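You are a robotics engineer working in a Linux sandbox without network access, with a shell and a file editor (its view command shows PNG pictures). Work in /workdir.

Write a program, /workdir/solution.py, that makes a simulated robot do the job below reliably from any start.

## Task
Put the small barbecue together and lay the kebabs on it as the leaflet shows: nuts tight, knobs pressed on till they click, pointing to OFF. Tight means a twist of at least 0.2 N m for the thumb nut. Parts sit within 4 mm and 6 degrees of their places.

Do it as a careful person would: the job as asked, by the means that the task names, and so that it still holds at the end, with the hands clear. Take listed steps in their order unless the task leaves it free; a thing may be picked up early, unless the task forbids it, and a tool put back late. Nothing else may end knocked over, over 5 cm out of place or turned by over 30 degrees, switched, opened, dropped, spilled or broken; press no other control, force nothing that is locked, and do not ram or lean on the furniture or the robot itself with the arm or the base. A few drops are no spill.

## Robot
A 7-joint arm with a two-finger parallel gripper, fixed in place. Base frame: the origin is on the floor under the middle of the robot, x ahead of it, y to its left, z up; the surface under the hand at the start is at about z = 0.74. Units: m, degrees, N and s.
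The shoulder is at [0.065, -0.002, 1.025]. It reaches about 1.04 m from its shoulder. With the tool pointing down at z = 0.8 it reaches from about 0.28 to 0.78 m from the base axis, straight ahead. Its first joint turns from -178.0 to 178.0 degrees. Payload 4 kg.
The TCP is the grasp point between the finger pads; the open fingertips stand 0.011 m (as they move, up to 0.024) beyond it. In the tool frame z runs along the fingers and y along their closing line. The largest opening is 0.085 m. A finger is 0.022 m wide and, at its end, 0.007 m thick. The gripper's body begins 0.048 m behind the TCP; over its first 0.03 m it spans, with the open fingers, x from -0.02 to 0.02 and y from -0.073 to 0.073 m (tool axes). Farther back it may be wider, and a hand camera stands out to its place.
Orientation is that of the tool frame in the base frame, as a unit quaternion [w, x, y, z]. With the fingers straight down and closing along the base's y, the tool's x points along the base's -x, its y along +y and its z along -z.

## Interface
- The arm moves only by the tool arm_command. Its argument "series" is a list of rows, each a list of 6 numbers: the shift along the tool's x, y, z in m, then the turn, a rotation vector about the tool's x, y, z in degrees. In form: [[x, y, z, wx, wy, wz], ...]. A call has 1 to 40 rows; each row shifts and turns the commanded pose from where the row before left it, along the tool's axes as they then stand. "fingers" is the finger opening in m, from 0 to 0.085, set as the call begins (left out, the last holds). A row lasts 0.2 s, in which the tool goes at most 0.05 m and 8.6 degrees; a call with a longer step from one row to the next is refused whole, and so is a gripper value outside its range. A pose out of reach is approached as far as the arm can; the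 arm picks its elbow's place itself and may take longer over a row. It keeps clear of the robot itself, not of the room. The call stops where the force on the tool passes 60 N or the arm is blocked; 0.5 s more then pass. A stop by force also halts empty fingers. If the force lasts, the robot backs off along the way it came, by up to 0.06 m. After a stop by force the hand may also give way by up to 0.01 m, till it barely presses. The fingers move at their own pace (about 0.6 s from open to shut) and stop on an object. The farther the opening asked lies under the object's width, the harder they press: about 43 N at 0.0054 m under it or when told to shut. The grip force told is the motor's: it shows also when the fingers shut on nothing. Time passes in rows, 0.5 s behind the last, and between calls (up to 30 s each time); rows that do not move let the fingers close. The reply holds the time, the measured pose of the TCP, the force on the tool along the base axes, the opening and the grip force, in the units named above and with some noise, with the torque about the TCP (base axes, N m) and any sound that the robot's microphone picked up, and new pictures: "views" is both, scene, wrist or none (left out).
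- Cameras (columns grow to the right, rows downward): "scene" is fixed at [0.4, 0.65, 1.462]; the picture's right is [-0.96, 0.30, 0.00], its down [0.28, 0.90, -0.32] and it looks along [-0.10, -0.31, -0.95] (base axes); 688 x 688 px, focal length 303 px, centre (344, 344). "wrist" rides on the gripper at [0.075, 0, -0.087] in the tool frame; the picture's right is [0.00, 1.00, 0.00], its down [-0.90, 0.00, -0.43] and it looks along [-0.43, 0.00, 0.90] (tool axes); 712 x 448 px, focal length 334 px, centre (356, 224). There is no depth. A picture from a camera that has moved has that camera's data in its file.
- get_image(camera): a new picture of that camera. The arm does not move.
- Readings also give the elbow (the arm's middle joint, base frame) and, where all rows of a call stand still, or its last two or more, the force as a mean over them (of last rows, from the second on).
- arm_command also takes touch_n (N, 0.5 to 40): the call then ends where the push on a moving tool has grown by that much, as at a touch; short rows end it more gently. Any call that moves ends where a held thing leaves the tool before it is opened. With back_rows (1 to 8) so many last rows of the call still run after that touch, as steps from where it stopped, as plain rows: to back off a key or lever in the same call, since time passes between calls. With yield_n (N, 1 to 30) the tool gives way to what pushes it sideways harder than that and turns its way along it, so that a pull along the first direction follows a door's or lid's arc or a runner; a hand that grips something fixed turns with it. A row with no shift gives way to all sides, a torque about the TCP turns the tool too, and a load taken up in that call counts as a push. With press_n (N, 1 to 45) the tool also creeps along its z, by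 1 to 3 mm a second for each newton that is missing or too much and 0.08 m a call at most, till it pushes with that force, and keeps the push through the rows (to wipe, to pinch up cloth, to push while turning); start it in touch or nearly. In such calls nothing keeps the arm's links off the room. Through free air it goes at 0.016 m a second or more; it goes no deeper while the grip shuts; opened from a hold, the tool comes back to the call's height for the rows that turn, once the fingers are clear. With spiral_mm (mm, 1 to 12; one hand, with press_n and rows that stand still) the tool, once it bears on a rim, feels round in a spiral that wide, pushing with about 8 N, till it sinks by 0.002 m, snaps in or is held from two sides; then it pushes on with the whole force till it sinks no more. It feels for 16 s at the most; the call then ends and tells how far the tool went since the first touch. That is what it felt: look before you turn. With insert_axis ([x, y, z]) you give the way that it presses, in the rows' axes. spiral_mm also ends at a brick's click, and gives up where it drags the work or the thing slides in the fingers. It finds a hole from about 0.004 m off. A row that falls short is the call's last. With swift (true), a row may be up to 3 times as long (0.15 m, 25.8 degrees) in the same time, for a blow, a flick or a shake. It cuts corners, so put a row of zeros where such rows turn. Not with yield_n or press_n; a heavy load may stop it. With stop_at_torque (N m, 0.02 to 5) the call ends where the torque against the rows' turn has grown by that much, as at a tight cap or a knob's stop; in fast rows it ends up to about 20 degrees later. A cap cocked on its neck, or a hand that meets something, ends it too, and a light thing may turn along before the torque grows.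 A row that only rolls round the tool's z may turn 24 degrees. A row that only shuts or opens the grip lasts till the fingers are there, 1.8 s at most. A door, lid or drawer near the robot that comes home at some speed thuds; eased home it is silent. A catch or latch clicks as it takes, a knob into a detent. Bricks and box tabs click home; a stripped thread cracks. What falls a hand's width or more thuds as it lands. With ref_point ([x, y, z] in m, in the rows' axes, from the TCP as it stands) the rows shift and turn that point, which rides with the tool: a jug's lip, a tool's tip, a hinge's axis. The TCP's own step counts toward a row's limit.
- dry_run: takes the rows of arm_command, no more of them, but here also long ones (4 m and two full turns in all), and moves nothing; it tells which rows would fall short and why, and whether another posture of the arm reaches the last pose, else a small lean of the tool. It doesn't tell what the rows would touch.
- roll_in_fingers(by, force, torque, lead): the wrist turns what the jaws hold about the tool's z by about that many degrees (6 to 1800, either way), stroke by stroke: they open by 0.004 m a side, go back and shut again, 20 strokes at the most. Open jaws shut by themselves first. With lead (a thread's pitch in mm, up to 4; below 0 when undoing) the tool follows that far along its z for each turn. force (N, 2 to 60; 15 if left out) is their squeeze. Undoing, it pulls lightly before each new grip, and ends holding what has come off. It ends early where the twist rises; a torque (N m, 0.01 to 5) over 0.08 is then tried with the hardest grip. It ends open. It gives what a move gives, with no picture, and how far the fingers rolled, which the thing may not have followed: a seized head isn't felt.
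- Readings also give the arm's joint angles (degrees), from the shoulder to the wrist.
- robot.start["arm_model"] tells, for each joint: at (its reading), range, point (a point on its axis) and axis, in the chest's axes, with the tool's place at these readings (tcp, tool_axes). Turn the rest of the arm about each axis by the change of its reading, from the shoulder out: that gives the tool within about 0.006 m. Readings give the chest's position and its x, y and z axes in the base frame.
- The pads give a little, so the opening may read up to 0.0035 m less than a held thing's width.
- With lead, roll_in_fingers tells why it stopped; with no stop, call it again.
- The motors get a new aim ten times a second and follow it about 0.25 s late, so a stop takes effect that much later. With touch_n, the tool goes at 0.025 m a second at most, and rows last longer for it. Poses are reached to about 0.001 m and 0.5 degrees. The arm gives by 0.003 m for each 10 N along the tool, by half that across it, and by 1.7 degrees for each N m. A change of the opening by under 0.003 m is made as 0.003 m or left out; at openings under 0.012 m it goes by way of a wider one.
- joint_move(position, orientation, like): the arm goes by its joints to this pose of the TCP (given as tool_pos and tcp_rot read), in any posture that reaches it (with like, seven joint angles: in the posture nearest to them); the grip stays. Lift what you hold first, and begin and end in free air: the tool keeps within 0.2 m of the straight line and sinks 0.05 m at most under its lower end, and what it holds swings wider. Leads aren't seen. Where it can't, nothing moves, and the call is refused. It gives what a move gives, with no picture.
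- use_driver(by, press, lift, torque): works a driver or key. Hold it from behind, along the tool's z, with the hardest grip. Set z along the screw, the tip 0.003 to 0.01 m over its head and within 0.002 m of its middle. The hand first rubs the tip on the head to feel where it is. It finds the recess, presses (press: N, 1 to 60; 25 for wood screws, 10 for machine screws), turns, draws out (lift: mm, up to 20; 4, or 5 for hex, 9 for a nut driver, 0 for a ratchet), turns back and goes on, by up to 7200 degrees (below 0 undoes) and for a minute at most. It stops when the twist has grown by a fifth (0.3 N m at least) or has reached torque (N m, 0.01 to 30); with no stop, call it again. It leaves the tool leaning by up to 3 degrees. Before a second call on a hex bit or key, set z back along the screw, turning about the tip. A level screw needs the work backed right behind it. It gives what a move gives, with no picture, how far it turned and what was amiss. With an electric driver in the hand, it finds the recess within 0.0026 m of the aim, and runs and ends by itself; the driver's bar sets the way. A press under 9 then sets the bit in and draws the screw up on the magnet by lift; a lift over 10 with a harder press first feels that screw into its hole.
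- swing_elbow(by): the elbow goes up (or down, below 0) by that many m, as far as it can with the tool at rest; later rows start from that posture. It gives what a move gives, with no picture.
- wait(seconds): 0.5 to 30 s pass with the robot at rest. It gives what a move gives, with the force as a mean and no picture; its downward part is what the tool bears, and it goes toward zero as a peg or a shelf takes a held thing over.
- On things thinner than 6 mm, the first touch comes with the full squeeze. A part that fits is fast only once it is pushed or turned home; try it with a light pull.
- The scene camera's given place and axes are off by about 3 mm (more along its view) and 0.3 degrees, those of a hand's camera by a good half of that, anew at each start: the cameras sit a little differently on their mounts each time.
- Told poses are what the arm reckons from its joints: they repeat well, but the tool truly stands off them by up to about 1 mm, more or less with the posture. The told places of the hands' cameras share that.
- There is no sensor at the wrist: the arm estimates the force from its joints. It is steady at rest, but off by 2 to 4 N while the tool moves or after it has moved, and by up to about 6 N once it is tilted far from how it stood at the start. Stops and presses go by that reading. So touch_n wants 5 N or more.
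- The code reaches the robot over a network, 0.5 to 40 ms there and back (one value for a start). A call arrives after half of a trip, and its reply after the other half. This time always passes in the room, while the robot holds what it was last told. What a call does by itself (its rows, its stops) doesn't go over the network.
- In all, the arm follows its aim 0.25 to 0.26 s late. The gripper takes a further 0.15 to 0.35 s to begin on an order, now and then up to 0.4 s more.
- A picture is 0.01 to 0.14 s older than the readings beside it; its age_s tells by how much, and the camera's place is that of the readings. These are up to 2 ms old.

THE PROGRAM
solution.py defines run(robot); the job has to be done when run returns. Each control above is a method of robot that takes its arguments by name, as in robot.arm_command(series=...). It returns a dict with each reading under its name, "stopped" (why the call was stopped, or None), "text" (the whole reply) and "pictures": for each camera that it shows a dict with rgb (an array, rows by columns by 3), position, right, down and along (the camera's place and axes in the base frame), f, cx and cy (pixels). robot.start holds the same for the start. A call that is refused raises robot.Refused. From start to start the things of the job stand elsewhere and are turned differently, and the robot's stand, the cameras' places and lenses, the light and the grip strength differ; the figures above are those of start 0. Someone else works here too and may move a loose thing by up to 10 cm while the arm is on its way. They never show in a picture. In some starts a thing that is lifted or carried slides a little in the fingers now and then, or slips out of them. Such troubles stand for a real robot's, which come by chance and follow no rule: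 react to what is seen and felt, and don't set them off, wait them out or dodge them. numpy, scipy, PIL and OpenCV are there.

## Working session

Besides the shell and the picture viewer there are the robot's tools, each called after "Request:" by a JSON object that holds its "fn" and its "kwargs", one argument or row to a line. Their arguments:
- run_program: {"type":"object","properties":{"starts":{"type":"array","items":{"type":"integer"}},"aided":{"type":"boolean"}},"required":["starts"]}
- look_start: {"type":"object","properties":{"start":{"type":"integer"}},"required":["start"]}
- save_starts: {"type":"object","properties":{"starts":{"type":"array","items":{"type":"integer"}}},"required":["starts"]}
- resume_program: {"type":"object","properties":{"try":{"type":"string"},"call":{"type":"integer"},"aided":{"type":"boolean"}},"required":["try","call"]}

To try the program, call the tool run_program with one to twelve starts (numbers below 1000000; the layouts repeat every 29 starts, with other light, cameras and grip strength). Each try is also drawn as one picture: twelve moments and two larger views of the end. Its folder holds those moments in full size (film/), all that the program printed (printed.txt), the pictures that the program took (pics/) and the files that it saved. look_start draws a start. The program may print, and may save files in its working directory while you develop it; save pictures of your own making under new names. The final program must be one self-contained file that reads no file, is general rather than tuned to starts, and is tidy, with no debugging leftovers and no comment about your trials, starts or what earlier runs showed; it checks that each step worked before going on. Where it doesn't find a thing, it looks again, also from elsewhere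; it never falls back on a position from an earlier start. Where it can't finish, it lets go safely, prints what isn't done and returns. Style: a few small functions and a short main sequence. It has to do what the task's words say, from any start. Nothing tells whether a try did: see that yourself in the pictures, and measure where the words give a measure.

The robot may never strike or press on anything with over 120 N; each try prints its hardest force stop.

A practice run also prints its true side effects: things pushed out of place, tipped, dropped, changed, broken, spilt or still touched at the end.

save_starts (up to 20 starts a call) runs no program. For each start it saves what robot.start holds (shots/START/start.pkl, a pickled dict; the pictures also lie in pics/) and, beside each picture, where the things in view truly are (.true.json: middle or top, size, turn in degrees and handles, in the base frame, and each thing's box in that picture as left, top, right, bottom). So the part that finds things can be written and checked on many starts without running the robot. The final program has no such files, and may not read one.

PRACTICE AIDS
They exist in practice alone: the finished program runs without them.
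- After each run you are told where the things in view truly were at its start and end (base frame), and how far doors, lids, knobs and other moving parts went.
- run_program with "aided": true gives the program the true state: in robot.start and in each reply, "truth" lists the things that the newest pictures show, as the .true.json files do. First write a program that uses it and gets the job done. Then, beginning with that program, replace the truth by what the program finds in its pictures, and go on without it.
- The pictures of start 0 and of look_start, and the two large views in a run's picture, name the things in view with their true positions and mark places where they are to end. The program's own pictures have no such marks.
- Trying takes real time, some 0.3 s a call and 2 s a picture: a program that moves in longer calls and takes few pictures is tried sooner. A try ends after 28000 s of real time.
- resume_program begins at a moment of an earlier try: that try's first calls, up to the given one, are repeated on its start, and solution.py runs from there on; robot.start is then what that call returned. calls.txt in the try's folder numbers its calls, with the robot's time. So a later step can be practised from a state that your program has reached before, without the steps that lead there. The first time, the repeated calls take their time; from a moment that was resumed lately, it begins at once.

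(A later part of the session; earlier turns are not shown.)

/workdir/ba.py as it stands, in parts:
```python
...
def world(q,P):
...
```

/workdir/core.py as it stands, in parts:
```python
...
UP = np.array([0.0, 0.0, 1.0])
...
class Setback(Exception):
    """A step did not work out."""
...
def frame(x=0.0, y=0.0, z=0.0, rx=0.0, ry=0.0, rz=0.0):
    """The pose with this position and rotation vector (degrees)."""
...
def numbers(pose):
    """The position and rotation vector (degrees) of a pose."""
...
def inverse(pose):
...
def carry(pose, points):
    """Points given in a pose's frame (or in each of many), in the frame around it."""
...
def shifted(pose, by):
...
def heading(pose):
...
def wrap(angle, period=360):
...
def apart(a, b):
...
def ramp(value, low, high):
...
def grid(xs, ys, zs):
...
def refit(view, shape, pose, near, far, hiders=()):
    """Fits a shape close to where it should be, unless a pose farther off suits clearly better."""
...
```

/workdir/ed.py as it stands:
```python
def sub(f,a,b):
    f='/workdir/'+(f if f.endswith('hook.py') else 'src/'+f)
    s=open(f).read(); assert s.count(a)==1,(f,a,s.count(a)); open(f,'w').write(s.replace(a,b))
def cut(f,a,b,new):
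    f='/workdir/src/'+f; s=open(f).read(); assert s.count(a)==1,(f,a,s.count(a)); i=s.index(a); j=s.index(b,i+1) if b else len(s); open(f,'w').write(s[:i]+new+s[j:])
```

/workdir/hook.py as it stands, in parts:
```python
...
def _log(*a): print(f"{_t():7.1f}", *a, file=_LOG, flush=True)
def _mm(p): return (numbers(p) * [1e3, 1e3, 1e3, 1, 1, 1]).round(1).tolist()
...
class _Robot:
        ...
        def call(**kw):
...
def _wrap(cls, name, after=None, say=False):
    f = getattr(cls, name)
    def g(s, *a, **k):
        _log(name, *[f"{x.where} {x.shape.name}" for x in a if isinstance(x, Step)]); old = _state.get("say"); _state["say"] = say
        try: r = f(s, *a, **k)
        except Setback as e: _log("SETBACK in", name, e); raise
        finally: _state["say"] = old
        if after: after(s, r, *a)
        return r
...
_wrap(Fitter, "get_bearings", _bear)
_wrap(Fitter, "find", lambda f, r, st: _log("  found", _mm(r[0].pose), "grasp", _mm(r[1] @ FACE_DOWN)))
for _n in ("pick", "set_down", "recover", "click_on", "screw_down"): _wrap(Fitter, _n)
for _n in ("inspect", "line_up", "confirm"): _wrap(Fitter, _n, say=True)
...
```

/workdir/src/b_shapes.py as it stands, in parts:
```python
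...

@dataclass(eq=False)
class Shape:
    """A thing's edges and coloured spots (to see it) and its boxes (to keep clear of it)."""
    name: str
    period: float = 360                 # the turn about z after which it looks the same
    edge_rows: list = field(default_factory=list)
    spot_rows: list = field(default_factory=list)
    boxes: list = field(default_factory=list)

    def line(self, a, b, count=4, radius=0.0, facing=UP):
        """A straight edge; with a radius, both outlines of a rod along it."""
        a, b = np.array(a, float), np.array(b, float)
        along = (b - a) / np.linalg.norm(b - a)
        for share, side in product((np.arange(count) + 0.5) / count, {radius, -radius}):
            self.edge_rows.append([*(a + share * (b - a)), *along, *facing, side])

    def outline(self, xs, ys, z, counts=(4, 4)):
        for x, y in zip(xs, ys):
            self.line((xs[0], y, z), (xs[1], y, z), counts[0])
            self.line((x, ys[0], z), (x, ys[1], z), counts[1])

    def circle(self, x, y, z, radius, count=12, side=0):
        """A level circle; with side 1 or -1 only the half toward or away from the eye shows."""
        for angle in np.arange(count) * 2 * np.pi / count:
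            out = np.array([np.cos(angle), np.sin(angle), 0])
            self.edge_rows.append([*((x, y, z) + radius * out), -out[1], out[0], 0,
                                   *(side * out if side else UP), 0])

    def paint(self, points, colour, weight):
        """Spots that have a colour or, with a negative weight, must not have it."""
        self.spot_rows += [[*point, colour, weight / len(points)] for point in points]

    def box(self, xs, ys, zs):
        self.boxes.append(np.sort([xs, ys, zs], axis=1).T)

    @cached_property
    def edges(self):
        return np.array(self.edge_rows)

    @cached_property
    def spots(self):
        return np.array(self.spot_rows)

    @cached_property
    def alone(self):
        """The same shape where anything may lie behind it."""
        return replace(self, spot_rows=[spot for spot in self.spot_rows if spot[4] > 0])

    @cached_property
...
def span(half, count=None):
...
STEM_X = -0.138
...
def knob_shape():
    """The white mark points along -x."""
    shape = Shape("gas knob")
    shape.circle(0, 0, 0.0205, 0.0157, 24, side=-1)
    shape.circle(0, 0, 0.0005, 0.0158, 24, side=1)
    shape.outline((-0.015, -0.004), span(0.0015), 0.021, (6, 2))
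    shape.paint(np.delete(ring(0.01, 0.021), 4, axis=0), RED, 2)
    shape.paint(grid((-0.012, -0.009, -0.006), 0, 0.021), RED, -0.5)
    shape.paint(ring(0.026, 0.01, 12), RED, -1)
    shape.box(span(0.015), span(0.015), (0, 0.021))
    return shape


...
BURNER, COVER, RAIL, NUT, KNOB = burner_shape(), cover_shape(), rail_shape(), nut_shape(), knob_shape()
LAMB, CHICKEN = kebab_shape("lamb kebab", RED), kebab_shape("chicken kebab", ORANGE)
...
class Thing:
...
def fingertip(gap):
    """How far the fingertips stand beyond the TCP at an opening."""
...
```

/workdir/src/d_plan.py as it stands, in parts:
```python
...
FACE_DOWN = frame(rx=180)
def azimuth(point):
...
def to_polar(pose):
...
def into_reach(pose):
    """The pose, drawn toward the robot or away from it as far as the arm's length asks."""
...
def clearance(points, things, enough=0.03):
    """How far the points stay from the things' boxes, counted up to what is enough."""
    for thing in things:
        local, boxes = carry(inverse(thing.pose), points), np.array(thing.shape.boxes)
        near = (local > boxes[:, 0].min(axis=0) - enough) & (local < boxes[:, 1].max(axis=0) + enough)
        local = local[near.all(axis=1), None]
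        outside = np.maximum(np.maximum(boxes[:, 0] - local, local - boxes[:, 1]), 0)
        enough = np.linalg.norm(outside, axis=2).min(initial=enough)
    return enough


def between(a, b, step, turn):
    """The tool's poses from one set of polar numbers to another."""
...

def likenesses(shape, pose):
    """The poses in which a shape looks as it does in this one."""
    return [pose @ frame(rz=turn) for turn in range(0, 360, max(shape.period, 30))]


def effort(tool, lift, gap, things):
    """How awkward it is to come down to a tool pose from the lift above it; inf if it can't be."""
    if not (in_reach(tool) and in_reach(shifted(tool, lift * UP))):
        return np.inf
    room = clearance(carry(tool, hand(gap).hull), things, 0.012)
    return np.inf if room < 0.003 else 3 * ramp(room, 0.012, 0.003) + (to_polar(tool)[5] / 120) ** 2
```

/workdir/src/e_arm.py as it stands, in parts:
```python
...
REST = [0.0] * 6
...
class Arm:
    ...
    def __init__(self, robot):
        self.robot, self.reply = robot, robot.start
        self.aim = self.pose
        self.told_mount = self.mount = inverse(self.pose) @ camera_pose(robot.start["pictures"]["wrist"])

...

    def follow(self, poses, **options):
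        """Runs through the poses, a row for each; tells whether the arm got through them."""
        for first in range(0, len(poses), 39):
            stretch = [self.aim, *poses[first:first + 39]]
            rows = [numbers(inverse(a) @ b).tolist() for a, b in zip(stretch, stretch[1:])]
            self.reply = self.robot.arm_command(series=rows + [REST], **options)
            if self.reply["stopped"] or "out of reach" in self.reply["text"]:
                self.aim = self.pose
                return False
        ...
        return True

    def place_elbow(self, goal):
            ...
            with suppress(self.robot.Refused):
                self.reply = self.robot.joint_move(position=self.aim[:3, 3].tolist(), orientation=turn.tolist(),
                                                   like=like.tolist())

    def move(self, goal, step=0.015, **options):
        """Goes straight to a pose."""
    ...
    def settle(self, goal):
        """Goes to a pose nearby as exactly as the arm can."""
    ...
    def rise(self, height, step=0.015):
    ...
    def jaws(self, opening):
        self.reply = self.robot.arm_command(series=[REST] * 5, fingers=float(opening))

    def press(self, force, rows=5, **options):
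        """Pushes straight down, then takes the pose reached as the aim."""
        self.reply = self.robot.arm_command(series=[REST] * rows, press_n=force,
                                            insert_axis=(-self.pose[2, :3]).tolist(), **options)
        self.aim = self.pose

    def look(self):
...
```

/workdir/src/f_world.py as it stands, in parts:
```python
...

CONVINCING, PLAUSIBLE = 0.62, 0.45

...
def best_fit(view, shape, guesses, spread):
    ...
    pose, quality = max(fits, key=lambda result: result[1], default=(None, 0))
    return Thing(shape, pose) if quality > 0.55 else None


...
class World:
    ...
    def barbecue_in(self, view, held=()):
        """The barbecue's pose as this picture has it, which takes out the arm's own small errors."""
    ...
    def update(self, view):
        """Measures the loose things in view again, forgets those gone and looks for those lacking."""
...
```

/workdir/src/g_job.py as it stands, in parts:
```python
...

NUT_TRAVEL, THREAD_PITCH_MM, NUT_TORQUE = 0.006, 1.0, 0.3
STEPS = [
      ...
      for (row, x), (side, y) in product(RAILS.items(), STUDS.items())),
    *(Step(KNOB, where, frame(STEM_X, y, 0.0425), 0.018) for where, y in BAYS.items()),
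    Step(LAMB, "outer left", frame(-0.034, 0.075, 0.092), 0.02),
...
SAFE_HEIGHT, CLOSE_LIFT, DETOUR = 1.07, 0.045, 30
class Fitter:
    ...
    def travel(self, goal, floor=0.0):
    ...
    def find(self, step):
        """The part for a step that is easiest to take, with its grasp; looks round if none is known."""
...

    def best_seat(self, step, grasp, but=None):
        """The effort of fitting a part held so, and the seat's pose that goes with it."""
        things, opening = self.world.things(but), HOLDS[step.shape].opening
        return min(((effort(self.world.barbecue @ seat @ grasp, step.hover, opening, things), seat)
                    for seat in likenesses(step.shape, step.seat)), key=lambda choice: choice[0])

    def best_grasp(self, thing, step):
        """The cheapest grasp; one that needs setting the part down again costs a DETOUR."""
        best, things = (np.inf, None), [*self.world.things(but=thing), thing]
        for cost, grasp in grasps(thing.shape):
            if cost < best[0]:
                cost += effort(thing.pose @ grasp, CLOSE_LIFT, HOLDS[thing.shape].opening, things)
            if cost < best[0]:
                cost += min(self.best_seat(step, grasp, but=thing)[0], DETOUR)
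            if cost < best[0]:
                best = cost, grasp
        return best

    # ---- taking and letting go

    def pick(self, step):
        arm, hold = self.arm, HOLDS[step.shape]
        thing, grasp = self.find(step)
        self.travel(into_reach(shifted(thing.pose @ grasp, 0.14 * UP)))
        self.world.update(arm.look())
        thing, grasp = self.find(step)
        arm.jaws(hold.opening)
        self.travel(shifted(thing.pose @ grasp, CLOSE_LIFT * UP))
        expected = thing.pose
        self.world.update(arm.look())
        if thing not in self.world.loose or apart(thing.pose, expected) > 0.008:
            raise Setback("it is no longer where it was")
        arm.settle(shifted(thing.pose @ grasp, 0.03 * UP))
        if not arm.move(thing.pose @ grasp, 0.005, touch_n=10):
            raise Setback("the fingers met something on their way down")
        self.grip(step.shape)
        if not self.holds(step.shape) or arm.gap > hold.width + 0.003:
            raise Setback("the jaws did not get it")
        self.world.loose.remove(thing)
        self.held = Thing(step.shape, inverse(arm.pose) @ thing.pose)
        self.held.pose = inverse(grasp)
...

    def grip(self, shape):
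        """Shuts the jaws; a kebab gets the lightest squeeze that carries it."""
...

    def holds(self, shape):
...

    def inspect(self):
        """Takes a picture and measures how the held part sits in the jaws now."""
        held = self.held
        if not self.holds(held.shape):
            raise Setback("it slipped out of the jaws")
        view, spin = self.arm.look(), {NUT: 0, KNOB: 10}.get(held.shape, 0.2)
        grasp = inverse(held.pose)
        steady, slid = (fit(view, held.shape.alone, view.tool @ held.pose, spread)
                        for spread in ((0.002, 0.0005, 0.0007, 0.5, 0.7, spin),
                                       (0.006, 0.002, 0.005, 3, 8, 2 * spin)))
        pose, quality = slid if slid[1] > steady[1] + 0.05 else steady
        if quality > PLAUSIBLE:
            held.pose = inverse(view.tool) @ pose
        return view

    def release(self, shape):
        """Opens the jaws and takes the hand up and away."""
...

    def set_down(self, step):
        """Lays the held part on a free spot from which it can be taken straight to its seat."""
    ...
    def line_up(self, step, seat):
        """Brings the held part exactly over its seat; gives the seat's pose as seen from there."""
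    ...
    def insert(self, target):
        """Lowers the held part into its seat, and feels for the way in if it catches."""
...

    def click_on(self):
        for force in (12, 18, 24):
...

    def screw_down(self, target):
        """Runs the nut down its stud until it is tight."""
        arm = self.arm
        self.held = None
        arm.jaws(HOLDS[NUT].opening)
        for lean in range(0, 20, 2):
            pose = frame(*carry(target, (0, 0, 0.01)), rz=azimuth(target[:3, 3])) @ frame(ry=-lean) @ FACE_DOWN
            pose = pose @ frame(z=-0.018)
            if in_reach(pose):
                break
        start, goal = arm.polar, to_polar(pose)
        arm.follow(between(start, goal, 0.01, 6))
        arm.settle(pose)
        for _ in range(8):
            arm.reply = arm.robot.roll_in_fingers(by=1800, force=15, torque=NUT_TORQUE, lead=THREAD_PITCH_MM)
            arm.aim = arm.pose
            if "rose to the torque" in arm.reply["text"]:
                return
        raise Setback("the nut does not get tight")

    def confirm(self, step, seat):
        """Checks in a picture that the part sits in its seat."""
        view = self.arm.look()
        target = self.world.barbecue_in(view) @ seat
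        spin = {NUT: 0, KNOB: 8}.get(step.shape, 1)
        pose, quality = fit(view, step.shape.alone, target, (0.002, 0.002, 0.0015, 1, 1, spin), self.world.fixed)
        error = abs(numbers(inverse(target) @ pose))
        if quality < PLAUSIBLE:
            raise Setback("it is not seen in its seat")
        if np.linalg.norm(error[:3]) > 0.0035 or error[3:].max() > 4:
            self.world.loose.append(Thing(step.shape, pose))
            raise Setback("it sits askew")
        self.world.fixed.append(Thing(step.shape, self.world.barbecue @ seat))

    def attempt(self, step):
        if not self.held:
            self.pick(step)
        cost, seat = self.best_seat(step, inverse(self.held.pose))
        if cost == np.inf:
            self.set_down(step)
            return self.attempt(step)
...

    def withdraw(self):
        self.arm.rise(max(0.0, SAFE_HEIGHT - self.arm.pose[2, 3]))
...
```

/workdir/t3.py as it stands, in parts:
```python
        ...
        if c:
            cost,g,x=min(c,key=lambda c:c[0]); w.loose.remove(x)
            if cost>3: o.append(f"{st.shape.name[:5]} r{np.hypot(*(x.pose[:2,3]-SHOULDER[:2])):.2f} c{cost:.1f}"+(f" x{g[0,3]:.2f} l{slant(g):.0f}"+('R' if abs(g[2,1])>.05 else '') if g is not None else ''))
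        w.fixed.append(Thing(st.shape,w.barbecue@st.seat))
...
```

View /workdir/v/a.png

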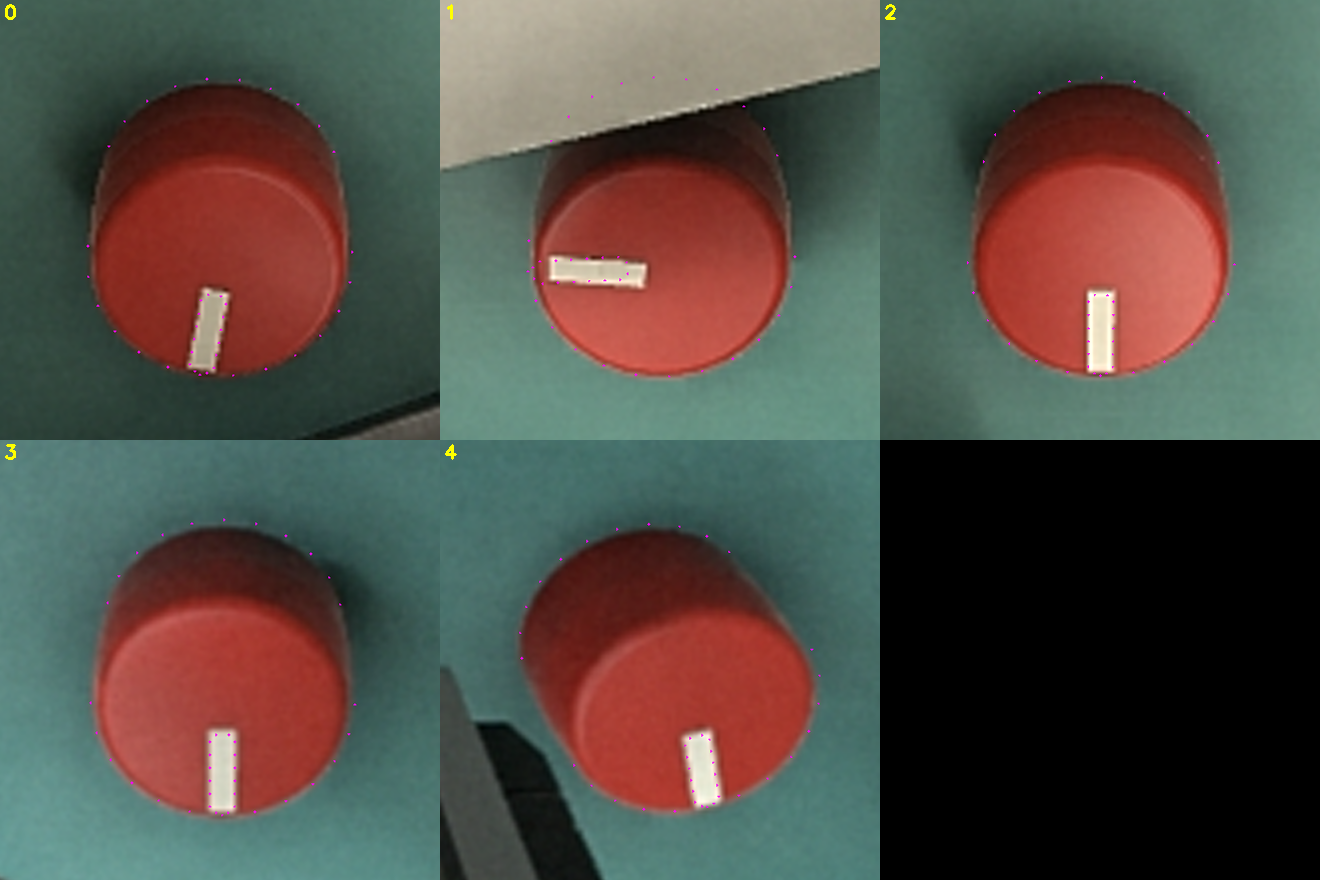

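```bash
cd /workdir && python3 - <<'E'
from ed import *
sub('b_shapes.py','shape.circle(0, 0, 0.0205, 0.0157, 24, side=-1)','shape.circle(0, 0, 0.0202, 0.015, 24, side=-1)')
sub('b_shapes.py','shape.outline((-0.015, -0.004), span(0.0015), 0.021, (6, 2))','shape.outline((-0.0135, -0.002), span(0.0017), 0.0213, (6, 2))')
sub('b_shapes.py','grid((-0.012, -0.009, -0.006), 0, 0.021)','grid((-0.011, -0.008, -0.005), 0, 0.021)')
sub('f_world.py','CONVINCING, PLAUSIBLE = 0.62, 0.45','CONVINCING, PLAUSIBLE = 0.72, 0.5')
sub('f_world.py','quality > 0.55 else None','quality > PLAUSIBLE else None')
cut('d_plan.py','@dataclass\nclass Hold','def likenesses','''@dataclass
class Hold:
    """How a kind of part is taken."""
    width: float                        # what the opening reads with the part in the jaws
    opening: float                      # to come down round it
    tip_height: float                   # of the fingertips over the part's underside
    along: tuple                        # where to take it along the tool's x, the best place first
    turns: tuple = (0, 180)
    rolls: tuple = (0, -8, 8)


ALL_ROUND, WIDE_ROLLS = tuple(range(0, 360, 10)), (0, -8, 8, -16, 16, -24, 24)
HOLDS = {
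    BURNER: Hold(0.018, 0.033, 0.003, (0, -0.02, 0.02, -0.045, 0.045), rolls=WIDE_ROLLS),
    COVER: Hold(0.05, 0.061, 0.0035, (0, -0.02, 0.02, -0.04, 0.04, -0.06, 0.06, -0.074, 0.074)),
    RAIL: Hold(0.004, 0.022, 0.0085, (0, -0.05, 0.05, -0.085, 0.085), rolls=WIDE_ROLLS),
    NUT: Hold(0.026, 0.037, 0.004, (0, -0.005, 0.005), ALL_ROUND, (0,)),
    KNOB: Hold(0.032, 0.043, 0.004, (0, -0.005, 0.005), ALL_ROUND, (0,)),
    LAMB: Hold(0.017, 0.033, 0.0036, (-0.09,), (180, 0)),
    CHICKEN: Hold(0.017, 0.033, 0.0036, (-0.09,), (180, 0)),
}


@dataclass
class Grasp:
    cost: float
    approach: np.ndarray                # the tool's pose in the part's frame as the jaws close
    closed: np.ndarray                  # and once they have closed: a rail tilts to suit them


@cache
def grasps(shape):
    """The ways to grip a part, the best first."""
    hold, found = HOLDS[shape], []
    tip, round_part = fingertip(hold.width), hold.turns == ALL_ROUND
    tips = grid(span(0.009), span(hold.opening / 2 + 0.007), tip)
    for x, turn, lean, roll in product(hold.along, hold.turns, range(-48, 49, 6), hold.rolls):
        place = frame(rz=turn) @ frame(x) if round_part else frame(x, rz=turn)
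        rolled, square = (place @ frame(rx=angle) @ frame(ry=lean) @ FACE_DOWN @ frame(z=0.011 - tip)
                          for angle in (roll, 0))
        lift = (hold.tip_height - carry(rolled, tips)[:, 2].min()) * UP
        cost = abs(x - hold.along[0]) / (0.002 if round_part else 0.025) + abs(lean) / 12 + (lean / 30) ** 2
        found.append(Grasp(cost + abs(roll) / 2, shifted(rolled, lift),
                           shifted(square if shape is RAIL else rolled, lift)))
    return sorted(found, key=lambda grasp: grasp.cost)


''')
sub('d_plan.py','''    return np.inf if room < 0.003 else 3 * ramp(room, 0.012, 0.003) + (to_polar(tool)[5] / 120) ** 2''','''    return np.inf if room < 0.002 else 0.012 / (room - 0.001) - 1 + (to_polar(tool)[5] / 120) ** 2''')
sub('d_plan.py','''    for thing in things:
        local, boxes = carry(inverse(thing.pose), points), np.array(thing.shape.boxes)
''','''    low, high = points.min(axis=0) - enough, points.max(axis=0) + enough
    for thing in things:
        corners = carry(thing.pose, thing.shape.corners)
        if (corners.min(axis=0) > high).any() or (corners.max(axis=0) < low).any():
            continue
        local, boxes = carry(inverse(thing.pose), points), np.array(thing.shape.boxes)
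''')
sub('b_shapes.py','''    @cached_property
    def hull(self):''','''    @cached_property
    def corners(self):
        return grid(*np.c_[self.hull.min(axis=0), self.hull.max(axis=0)])

    @cached_property
    def hull(self):''')

sub('e_arm.py','''        self.robot, self.reply = robot, robot.start
''','''        self.robot, self.reply, self.clicks = robot, robot.start, 0
''')
sub('e_arm.py','''    def follow(self''','''    def call(self, control, **arguments):
        self.reply = getattr(self.robot, control)(**arguments)
        self.clicks += "snap" in self.reply["text"]

    def follow(self''')
sub('e_arm.py','self.reply = self.robot.arm_command(series=rows + [REST], **options)','self.call("arm_command", series=rows + [REST], **options)')
sub('e_arm.py','''                self.reply = self.robot.joint_move(position=self.aim[:3, 3].tolist(), orientation=turn.tolist(),
                                                   like=like.tolist())''','''                self.call("joint_move", position=self.aim[:3, 3].tolist(), orientation=turn.tolist(),
                          like=like.tolist())''')
sub('e_arm.py','self.reply = self.robot.arm_command(series=[REST] * 5, fingers=float(opening))','self.call("arm_command", series=[REST] * 5, fingers=float(opening))')
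sub('e_arm.py','''        self.reply = self.robot.arm_command(series=[REST] * rows, press_n=force,
                                            insert_axis=(-self.pose[2, :3]).tolist(), **options)''','''        self.call("arm_command", series=[REST] * rows, press_n=force,
                  insert_axis=(-self.pose[2, :3]).tolist(), **options)''')

cut('g_job.py','    def best_seat','    def grip','''    def best_seat(self, step, grasp, but=None):
        """The effort of fitting a part held so, and the seat's pose that goes with it."""
        things, opening = self.world.things(but), HOLDS[step.shape].opening
        return min(((effort(self.world.barbecue @ seat @ grasp, step.hover, opening, things), seat)
                    for seat in likenesses(step.shape, step.seat)), key=lambda choice: choice[0])

    def best_grasp(self, thing, step):
        """The cheapest grasp; one that needs setting the part down again costs a DETOUR."""
        best, things = (np.inf, None), [*self.world.things(but=thing), thing]
        for grasp in grasps(thing.shape):
            cost = grasp.cost
            if cost < best[0]:
                cost += effort(thing.pose @ grasp.approach, CLOSE_LIFT, HOLDS[thing.shape].opening, things)
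            if cost < best[0]:
                cost += min(self.best_seat(step, grasp.closed, but=thing)[0], DETOUR)
            if cost < best[0]:
                best = cost, grasp
        return best

    # ---- taking and letting go

    def pick(self, step):
        arm, hold = self.arm, HOLDS[step.shape]
        thing, grasp = self.find(step)
        self.travel(into_reach(shifted(thing.pose @ grasp.approach, 0.14 * UP)))
        self.world.update(arm.look())
        thing, grasp = self.find(step)
        arm.jaws(hold.opening)
        self.travel(shifted(thing.pose @ grasp.approach, CLOSE_LIFT * UP))
        expected = thing.pose
        self.world.update(arm.look())
        if thing not in self.world.loose or apart(thing.pose, expected) > 0.008:
            raise Setback("it is no longer where it was")
        arm.settle(shifted(thing.pose @ grasp.approach, 0.03 * UP))
        if not arm.move(thing.pose @ grasp.approach, 0.005, touch_n=10):
            raise Setback("the fingers met something on their way down")
        self.grip(step.shape)
        if not self.holds(step.shape) or arm.gap > hold.width + 0.004:
            raise Setback("the jaws did not get it")
        self.world.loose.remove(thing)
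        self.held = Thing(step.shape, inverse(grasp.closed))
        arm.rise(0.02, 0.005)
        self.inspect()

''')
cut('g_job.py','    def inspect','    def release','''    def inspect(self):
        """Takes a picture and measures how the held part sits in the jaws now."""
        held = self.held
        if not self.holds(held.shape):
            raise Setback("it slipped out of the jaws")
        view, spin = self.arm.look(), {NUT: 0, KNOB: 10}.get(held.shape, 0.2)
        pose, quality = refit(view, held.shape, view.tool @ held.pose,
                              (0.002, 0.0005, 0.0007, 0.5, 0.7, spin), (0.007, 0.002, 0.005, 3, 7, 2 * spin))
        if quality > CONVINCING:
            held.pose = inverse(view.tool) @ pose
        return view

''')
cut('g_job.py','    def click_on','    def screw_down','''    def click_on(self, target):
        """Lets go of the knob on its stem and presses on its top until it clicks."""
        arm, clicks = self.arm, self.arm.clicks
        self.insert(target)
        top = arm.pose @ self.held.pose @ frame(z=KNOB_HEIGHT)
        arm.press(10)
        self.held = None
        arm.jaws(HOLDS[KNOB].opening)
        if arm.clicks == clicks:
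            arm.rise(0.04)
            arm.jaws(0)
            pose = self.upright(top[:3, 3], heading(target) + 180, fingertip(0))
            self.travel(shifted(pose, 0.015 * UP))
            arm.settle(shifted(pose, 0.008 * UP))
            arm.move(shifted(pose, -0.004 * UP), 0.002, touch_n=8)
            for force in (18, 27, 36, 45):
                if arm.clicks == clicks:
                    arm.press(force, 8)
            if arm.clicks == clicks:
                arm.move(shifted(arm.pose, -0.0025 * UP), 0.0005)
        arm.rise(0.03)
        if arm.clicks == clicks:
            raise Setback("it does not click")

    def upright(self, point, turn, depth):
        """The most upright tool pose in reach with the point that deep along the fingers."""
        poses = (frame(*point, rz=azimuth(point)) @ frame(ry=-lean) @ frame(rz=wrap(turn - azimuth(point), 180))
                 @ FACE_DOWN @ frame(z=-depth) for lean in range(0, 30, 2))
        pose = next(filter(in_reach, poses), None)
        if pose is None:
            raise Setback("it is out of reach")
        return pose

''')
cut('g_job.py','    def screw_down','    def withdraw','''    def screw_down(self, target):
        """Sets the nut on its stud and runs it down until it is tight."""
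        arm = self.arm
        self.insert(target)
        self.held = None
        arm.jaws(HOLDS[NUT].opening)
        pose = self.upright(carry(target, (0, 0, 0.01)), azimuth(target[:3, 3]), 0.018)
        arm.follow(between(arm.polar, to_polar(pose), 0.01, 6))
        arm.settle(pose)
        for _ in range(8):
            arm.call("roll_in_fingers", by=1800, force=15, torque=NUT_TORQUE, lead=THREAD_PITCH_MM)
            arm.aim = arm.pose
            if "rose to the torque" in arm.reply["text"]:
                return
        raise Setback("it does not get tight")

    def confirm(self, step, seat):
        """Checks in a picture that the part sits in its seat."""
        view = self.arm.look()
        target = self.world.barbecue_in(view) @ seat
        spin = {NUT: 0, KNOB: 8}.get(step.shape, 1)
        pose, quality = refit(view, step.shape, target, (0.002, 0.002, 0.0015, 1, 1, spin),
                              (0.01, 0.005, 0.004, 4, 3, 2 * spin), self.world.fixed)
        error = abs(numbers(inverse(target) @ pose))
        if quality < CONVINCING:
            raise Setback("it is not seen in its seat")
        if np.linalg.norm(error[:3]) > 0.0035 or error[3:].max() > 4:
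            self.world.loose.append(Thing(step.shape, pose))
            raise Setback("it sits askew")
        self.world.fixed.append(Thing(step.shape, self.world.barbecue @ seat))

    def attempt(self, step):
        for _ in range(3):
            if not self.held:
                self.pick(step)
            cost, seat = self.best_seat(step, inverse(self.held.pose))
            if cost < np.inf:
                break
            self.set_down(step)
        else:
            raise Setback("no grip suits its seat")
        fasten = {KNOB: self.click_on, NUT: self.screw_down}.get(step.shape, self.insert)
        fasten(self.line_up(step, seat))
        self.release(step.shape)
        self.confirm(step, shifted(seat, -TRAVEL.get(step.shape, 0) * UP))

    def recover(self, step):
        """Gets the hand free after a setback; a part still held is set down, to be taken afresh."""
        if self.held and self.holds(step.shape):
            self.arm.rise(min(step.hover + 0.01, max(0.0, 0.92 - self.arm.pose[2, 3])))
            with suppress(Setback):
                return self.set_down(step)
        if not (self.held and self.holds(step.shape)):
            self.release(step.shape)
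            self.world.update(self.arm.look())

    def do(self, step):
        for _ in range(8):
            try:
                return self.attempt(step)
            except Setback as setback:
                print(f"{step.shape.name}, {step.where}: {setback}")
                self.recover(step)
        raise Setback(f"the {step.where} {step.shape.name} could not be fitted")

''')
sub('g_job.py','NUT_TRAVEL, THREAD_PITCH_MM, NUT_TORQUE = 0.006, 1.0, 0.3','TRAVEL = {NUT: 0.006, KNOB: 0.002}      # how far a part goes on once it rests on its seat\nTHREAD_PITCH_MM, NUT_TORQUE, KNOB_HEIGHT = 1.0, 0.3, 0.0205')
sub('g_job.py','frame(STEM_X, y, 0.0425), 0.018','frame(STEM_X, y, 0.045), 0.016')
sub('hook.py','_mm(r[1] @ FACE_DOWN)','_mm(r[1].approach @ FACE_DOWN), round(r[1].cost, 1)')
sub('hook.py','''    def g(s, *a, **k):
        _log(name,''','''    def g(s, *a, **k):
        _log(name,''')
s=open('hook.py').read().replace('"pick", "set_down", "recover", "click_on", "screw_down"','"pick", "set_down", "recover", "click_on", "screw_down"'); open('hook.py','w').write(s)
s=open('t3.py').read().replace('''w.loose.remove(x)
''','''w.loose.remove(x); g=g and g.approach
'''); open('t3.py','w').write(s)
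E
python3 t3.py
```

```text
0 3.0 burne r0.54 c6.1 x-0.00 l8R | flame r0.76 c3.9 x-0.04 l6 | thumb r0.73 c3.2 x-0.00 l6
1 4.6 flame r0.65 c4.1 x-0.04 l6 | skewe r0.58 c3.0 x0.00 l0 | skewe r0.65 c3.0 x0.00 l0 | gas k r0.30 c31.3 x-0.00 l0
2 2.5 flame r0.68 c3.0 x-0.02 l0 | skewe r0.57 c3.0 x0.00 l0 | skewe r0.62 c3.1 x0.00 l0
3 5.3 skewe r0.80 c7.7 x-0.05 l18 | gas k r0.31 c31.2 x-0.00 l0
4 4.0 flame r0.57 c3.4 x-0.04 l0 | skewe r0.71 c3.0 x0.00 l0 | skewe r0.64 c3.0 x0.00 l0 | gas k r0.34 c32.7 x0.00 l0
5 8.3 skewe r0.74 c4.6 x-0.00 l12 | skewe r0.84 c7.5 x-0.05 l18 | thumb r0.68 c3.1 x0.00 l6 | thumb r0.59 c4.0 x0.00 l12 | thumb r0.37 c5.2 x-0.00 l0
6 5.3 flame r0.58 c5.7 x0.06 l0 | thumb r0.23 c4.5 x-0.00 l6 | gas k r0.31 c6.1 x-0.00 l0
7 8.2 flame r0.81 c4.5 x-0.00 l24 | flame r0.77 c4.5 x0.02 l18 | skewe r0.66 c3.0 x0.00 l0 | skewe r0.79 c6.6 x0.01 l24 | thumb r0.43 c4.0 x-0.00 l12 | thumb r0.73 c5.2 x0.00 l6 | gas k r0.39 c4.7 x-0.00 l12 | gas k r0.36 c31.8 x-0.00 l6
8 4.7 skewe r0.57 c5.5 x-0.05 l6 | gas k r0.39 c5.4 x-0.00 l12
9 4.9 skewe r0.67 c3.1 x0.00 l0 | gas k r0.32 c37.2 x-0.00 l0
10 6.9 skewe r0.68 c3.0 x-0.00 l0 | skewe r0.76 c4.6 x0.00 l12 | thumb r0.58 c5.7 x-0.00 l24
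11 15.2 flame r0.67 c3.7 x-0.04 l0 | thumb r0.35 c4.0 x-0.00 l0 | thumb r0.69 c7.4 x0.00 l6 | thumb r0.35 cinf | gas k r0.72 cinf | lamb  r0.78 c4.3 x-0.09 l18 | chick r0.82 c9.4 x-0.10 l25R
12 9.2 flame r0.81 c4.4 x0.00 l24 | skewe r0.79 c10.5 x0.00 l16R | thumb r0.73 c3.1 x0.00 l6 | thumb r0.47 c10.8 x-0.01 l42 | gas k r0.60 c4.9 x0.00 l6
13 3.9 flame r0.57 c4.6 x0.04 l12 | gas k r0.73 c5.5 x-0.00 l18
14 10.0 flame r0.60 c3.2 x0.02 l6 | thumb r0.39 c15.6 x0.01 l48 | chick r0.80 c4.2 x-0.09 l18
15 3.6 flame r0.59 c35.2 x-0.08 l6 | skewe r0.66 c3.0 x0.00 l0 | skewe r0.75 c3.6 x-0.00 l6 | thumb r0.81 c4.2 x0.01 l24 | gas k r0.33 c3.2 x0.00 l0
16 4.8 flame r0.54 c3.5 x0.04 l0 | skewe r0.59 c3.1 x0.00 l0 | skewe r0.67 c3.4 x0.00 l0 | gas k r0.22 c8.2 x0.00 l12 | gas k r0.25 c33.4 x0.00 l6
17 7.5 flame r0.59 c5.2 x0.06 l0 | thumb r0.66 c3.4 x0.00 l0 | gas k r0.39 c14.1 x-0.01 l18
18 7.0 flame r0.72 c10.6 x-0.06 l8R | skewe r0.70 c3.0 x0.00 l0 | skewe r0.60 c3.0 x0.00 l0 | thumb r0.35 c3.1 x-0.00 l6 | gas k r0.66 c3.6 x-0.00 l12 | gas k r0.35 c7.7 x0.00 l0
19 3.7 burne r0.68 c5.0 x0.05 l6 | skewe r0.70 c3.0 x0.00 l0 | thumb r0.71 c4.0 x-0.00 l0
20 2.1 flame r0.57 c3.2 x-0.02 l6
21 4.9 skewe r0.71 c3.1 x0.00 l0 | skewe r0.76 c5.6 x0.00 l18 | gas k r0.33 c8.1 x0.00 l0
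22 5.7 skewe r0.58 c3.0 x0.00 l0 | skewe r0.62 c3.0 x0.00 l0 | gas k r0.65 c8.3 x-0.01 l12 | gas k r0.65 c33.4 x0.00 l6
23 4.0 flame r0.67 c5.4 x0.06 l6 | skewe r0.63 c3.0 x0.00 l0 | skewe r0.72 c3.7 x0.00 l6 | gas k r0.36 c3.1 x0.00 l0 | gas k r0.48 c3.3 x0.00 l6 | chick r0.78 c4.2 x-0.09 l18
24 9.5 skewe r0.67 c3.1 x0.00 l0 | thumb r0.62 c6.8 x0.00 l18 | gas k r0.35 cinf
25 5.2 burne r0.81 c9.5 x0.01 l25R | flame r0.69 c5.4 x0.06 l6 | skewe r0.71 c3.0 x0.00 l0 | skewe r0.74 c4.6 x-0.00 l12 | gas k r0.67 c34.2 x0.00 l6
26 15.3 burne r0.66 c3.1 x0.00 l0 | flame r0.90 c17.6 x-0.03 l49R | flame r0.69 c41.5 x-0.07 l14R | skewe r0.86 c9.8 x-0.06 l30 | skewe r0.90 cinf | thumb r0.55 c3.0 x0.00 l12 | thumb r0.43 c3.2 x0.00 l6 | thumb r0.49 c13.0 x0.00 l6 | thumb r0.45 cinf
27 7.2 flame r0.67 c4.7 x0.04 l12 | thumb r0.73 cinf | gas k r0.41 c3.1 x0.00 l0 | gas k r0.36 c31.9 x0.00 l0
28 5.3 flame r0.69 c5.3 x-0.06 l0 | skewe r0.74 c3.6 x-0.00 l6 | gas k r0.37 c35.1 x0.00 l0
```

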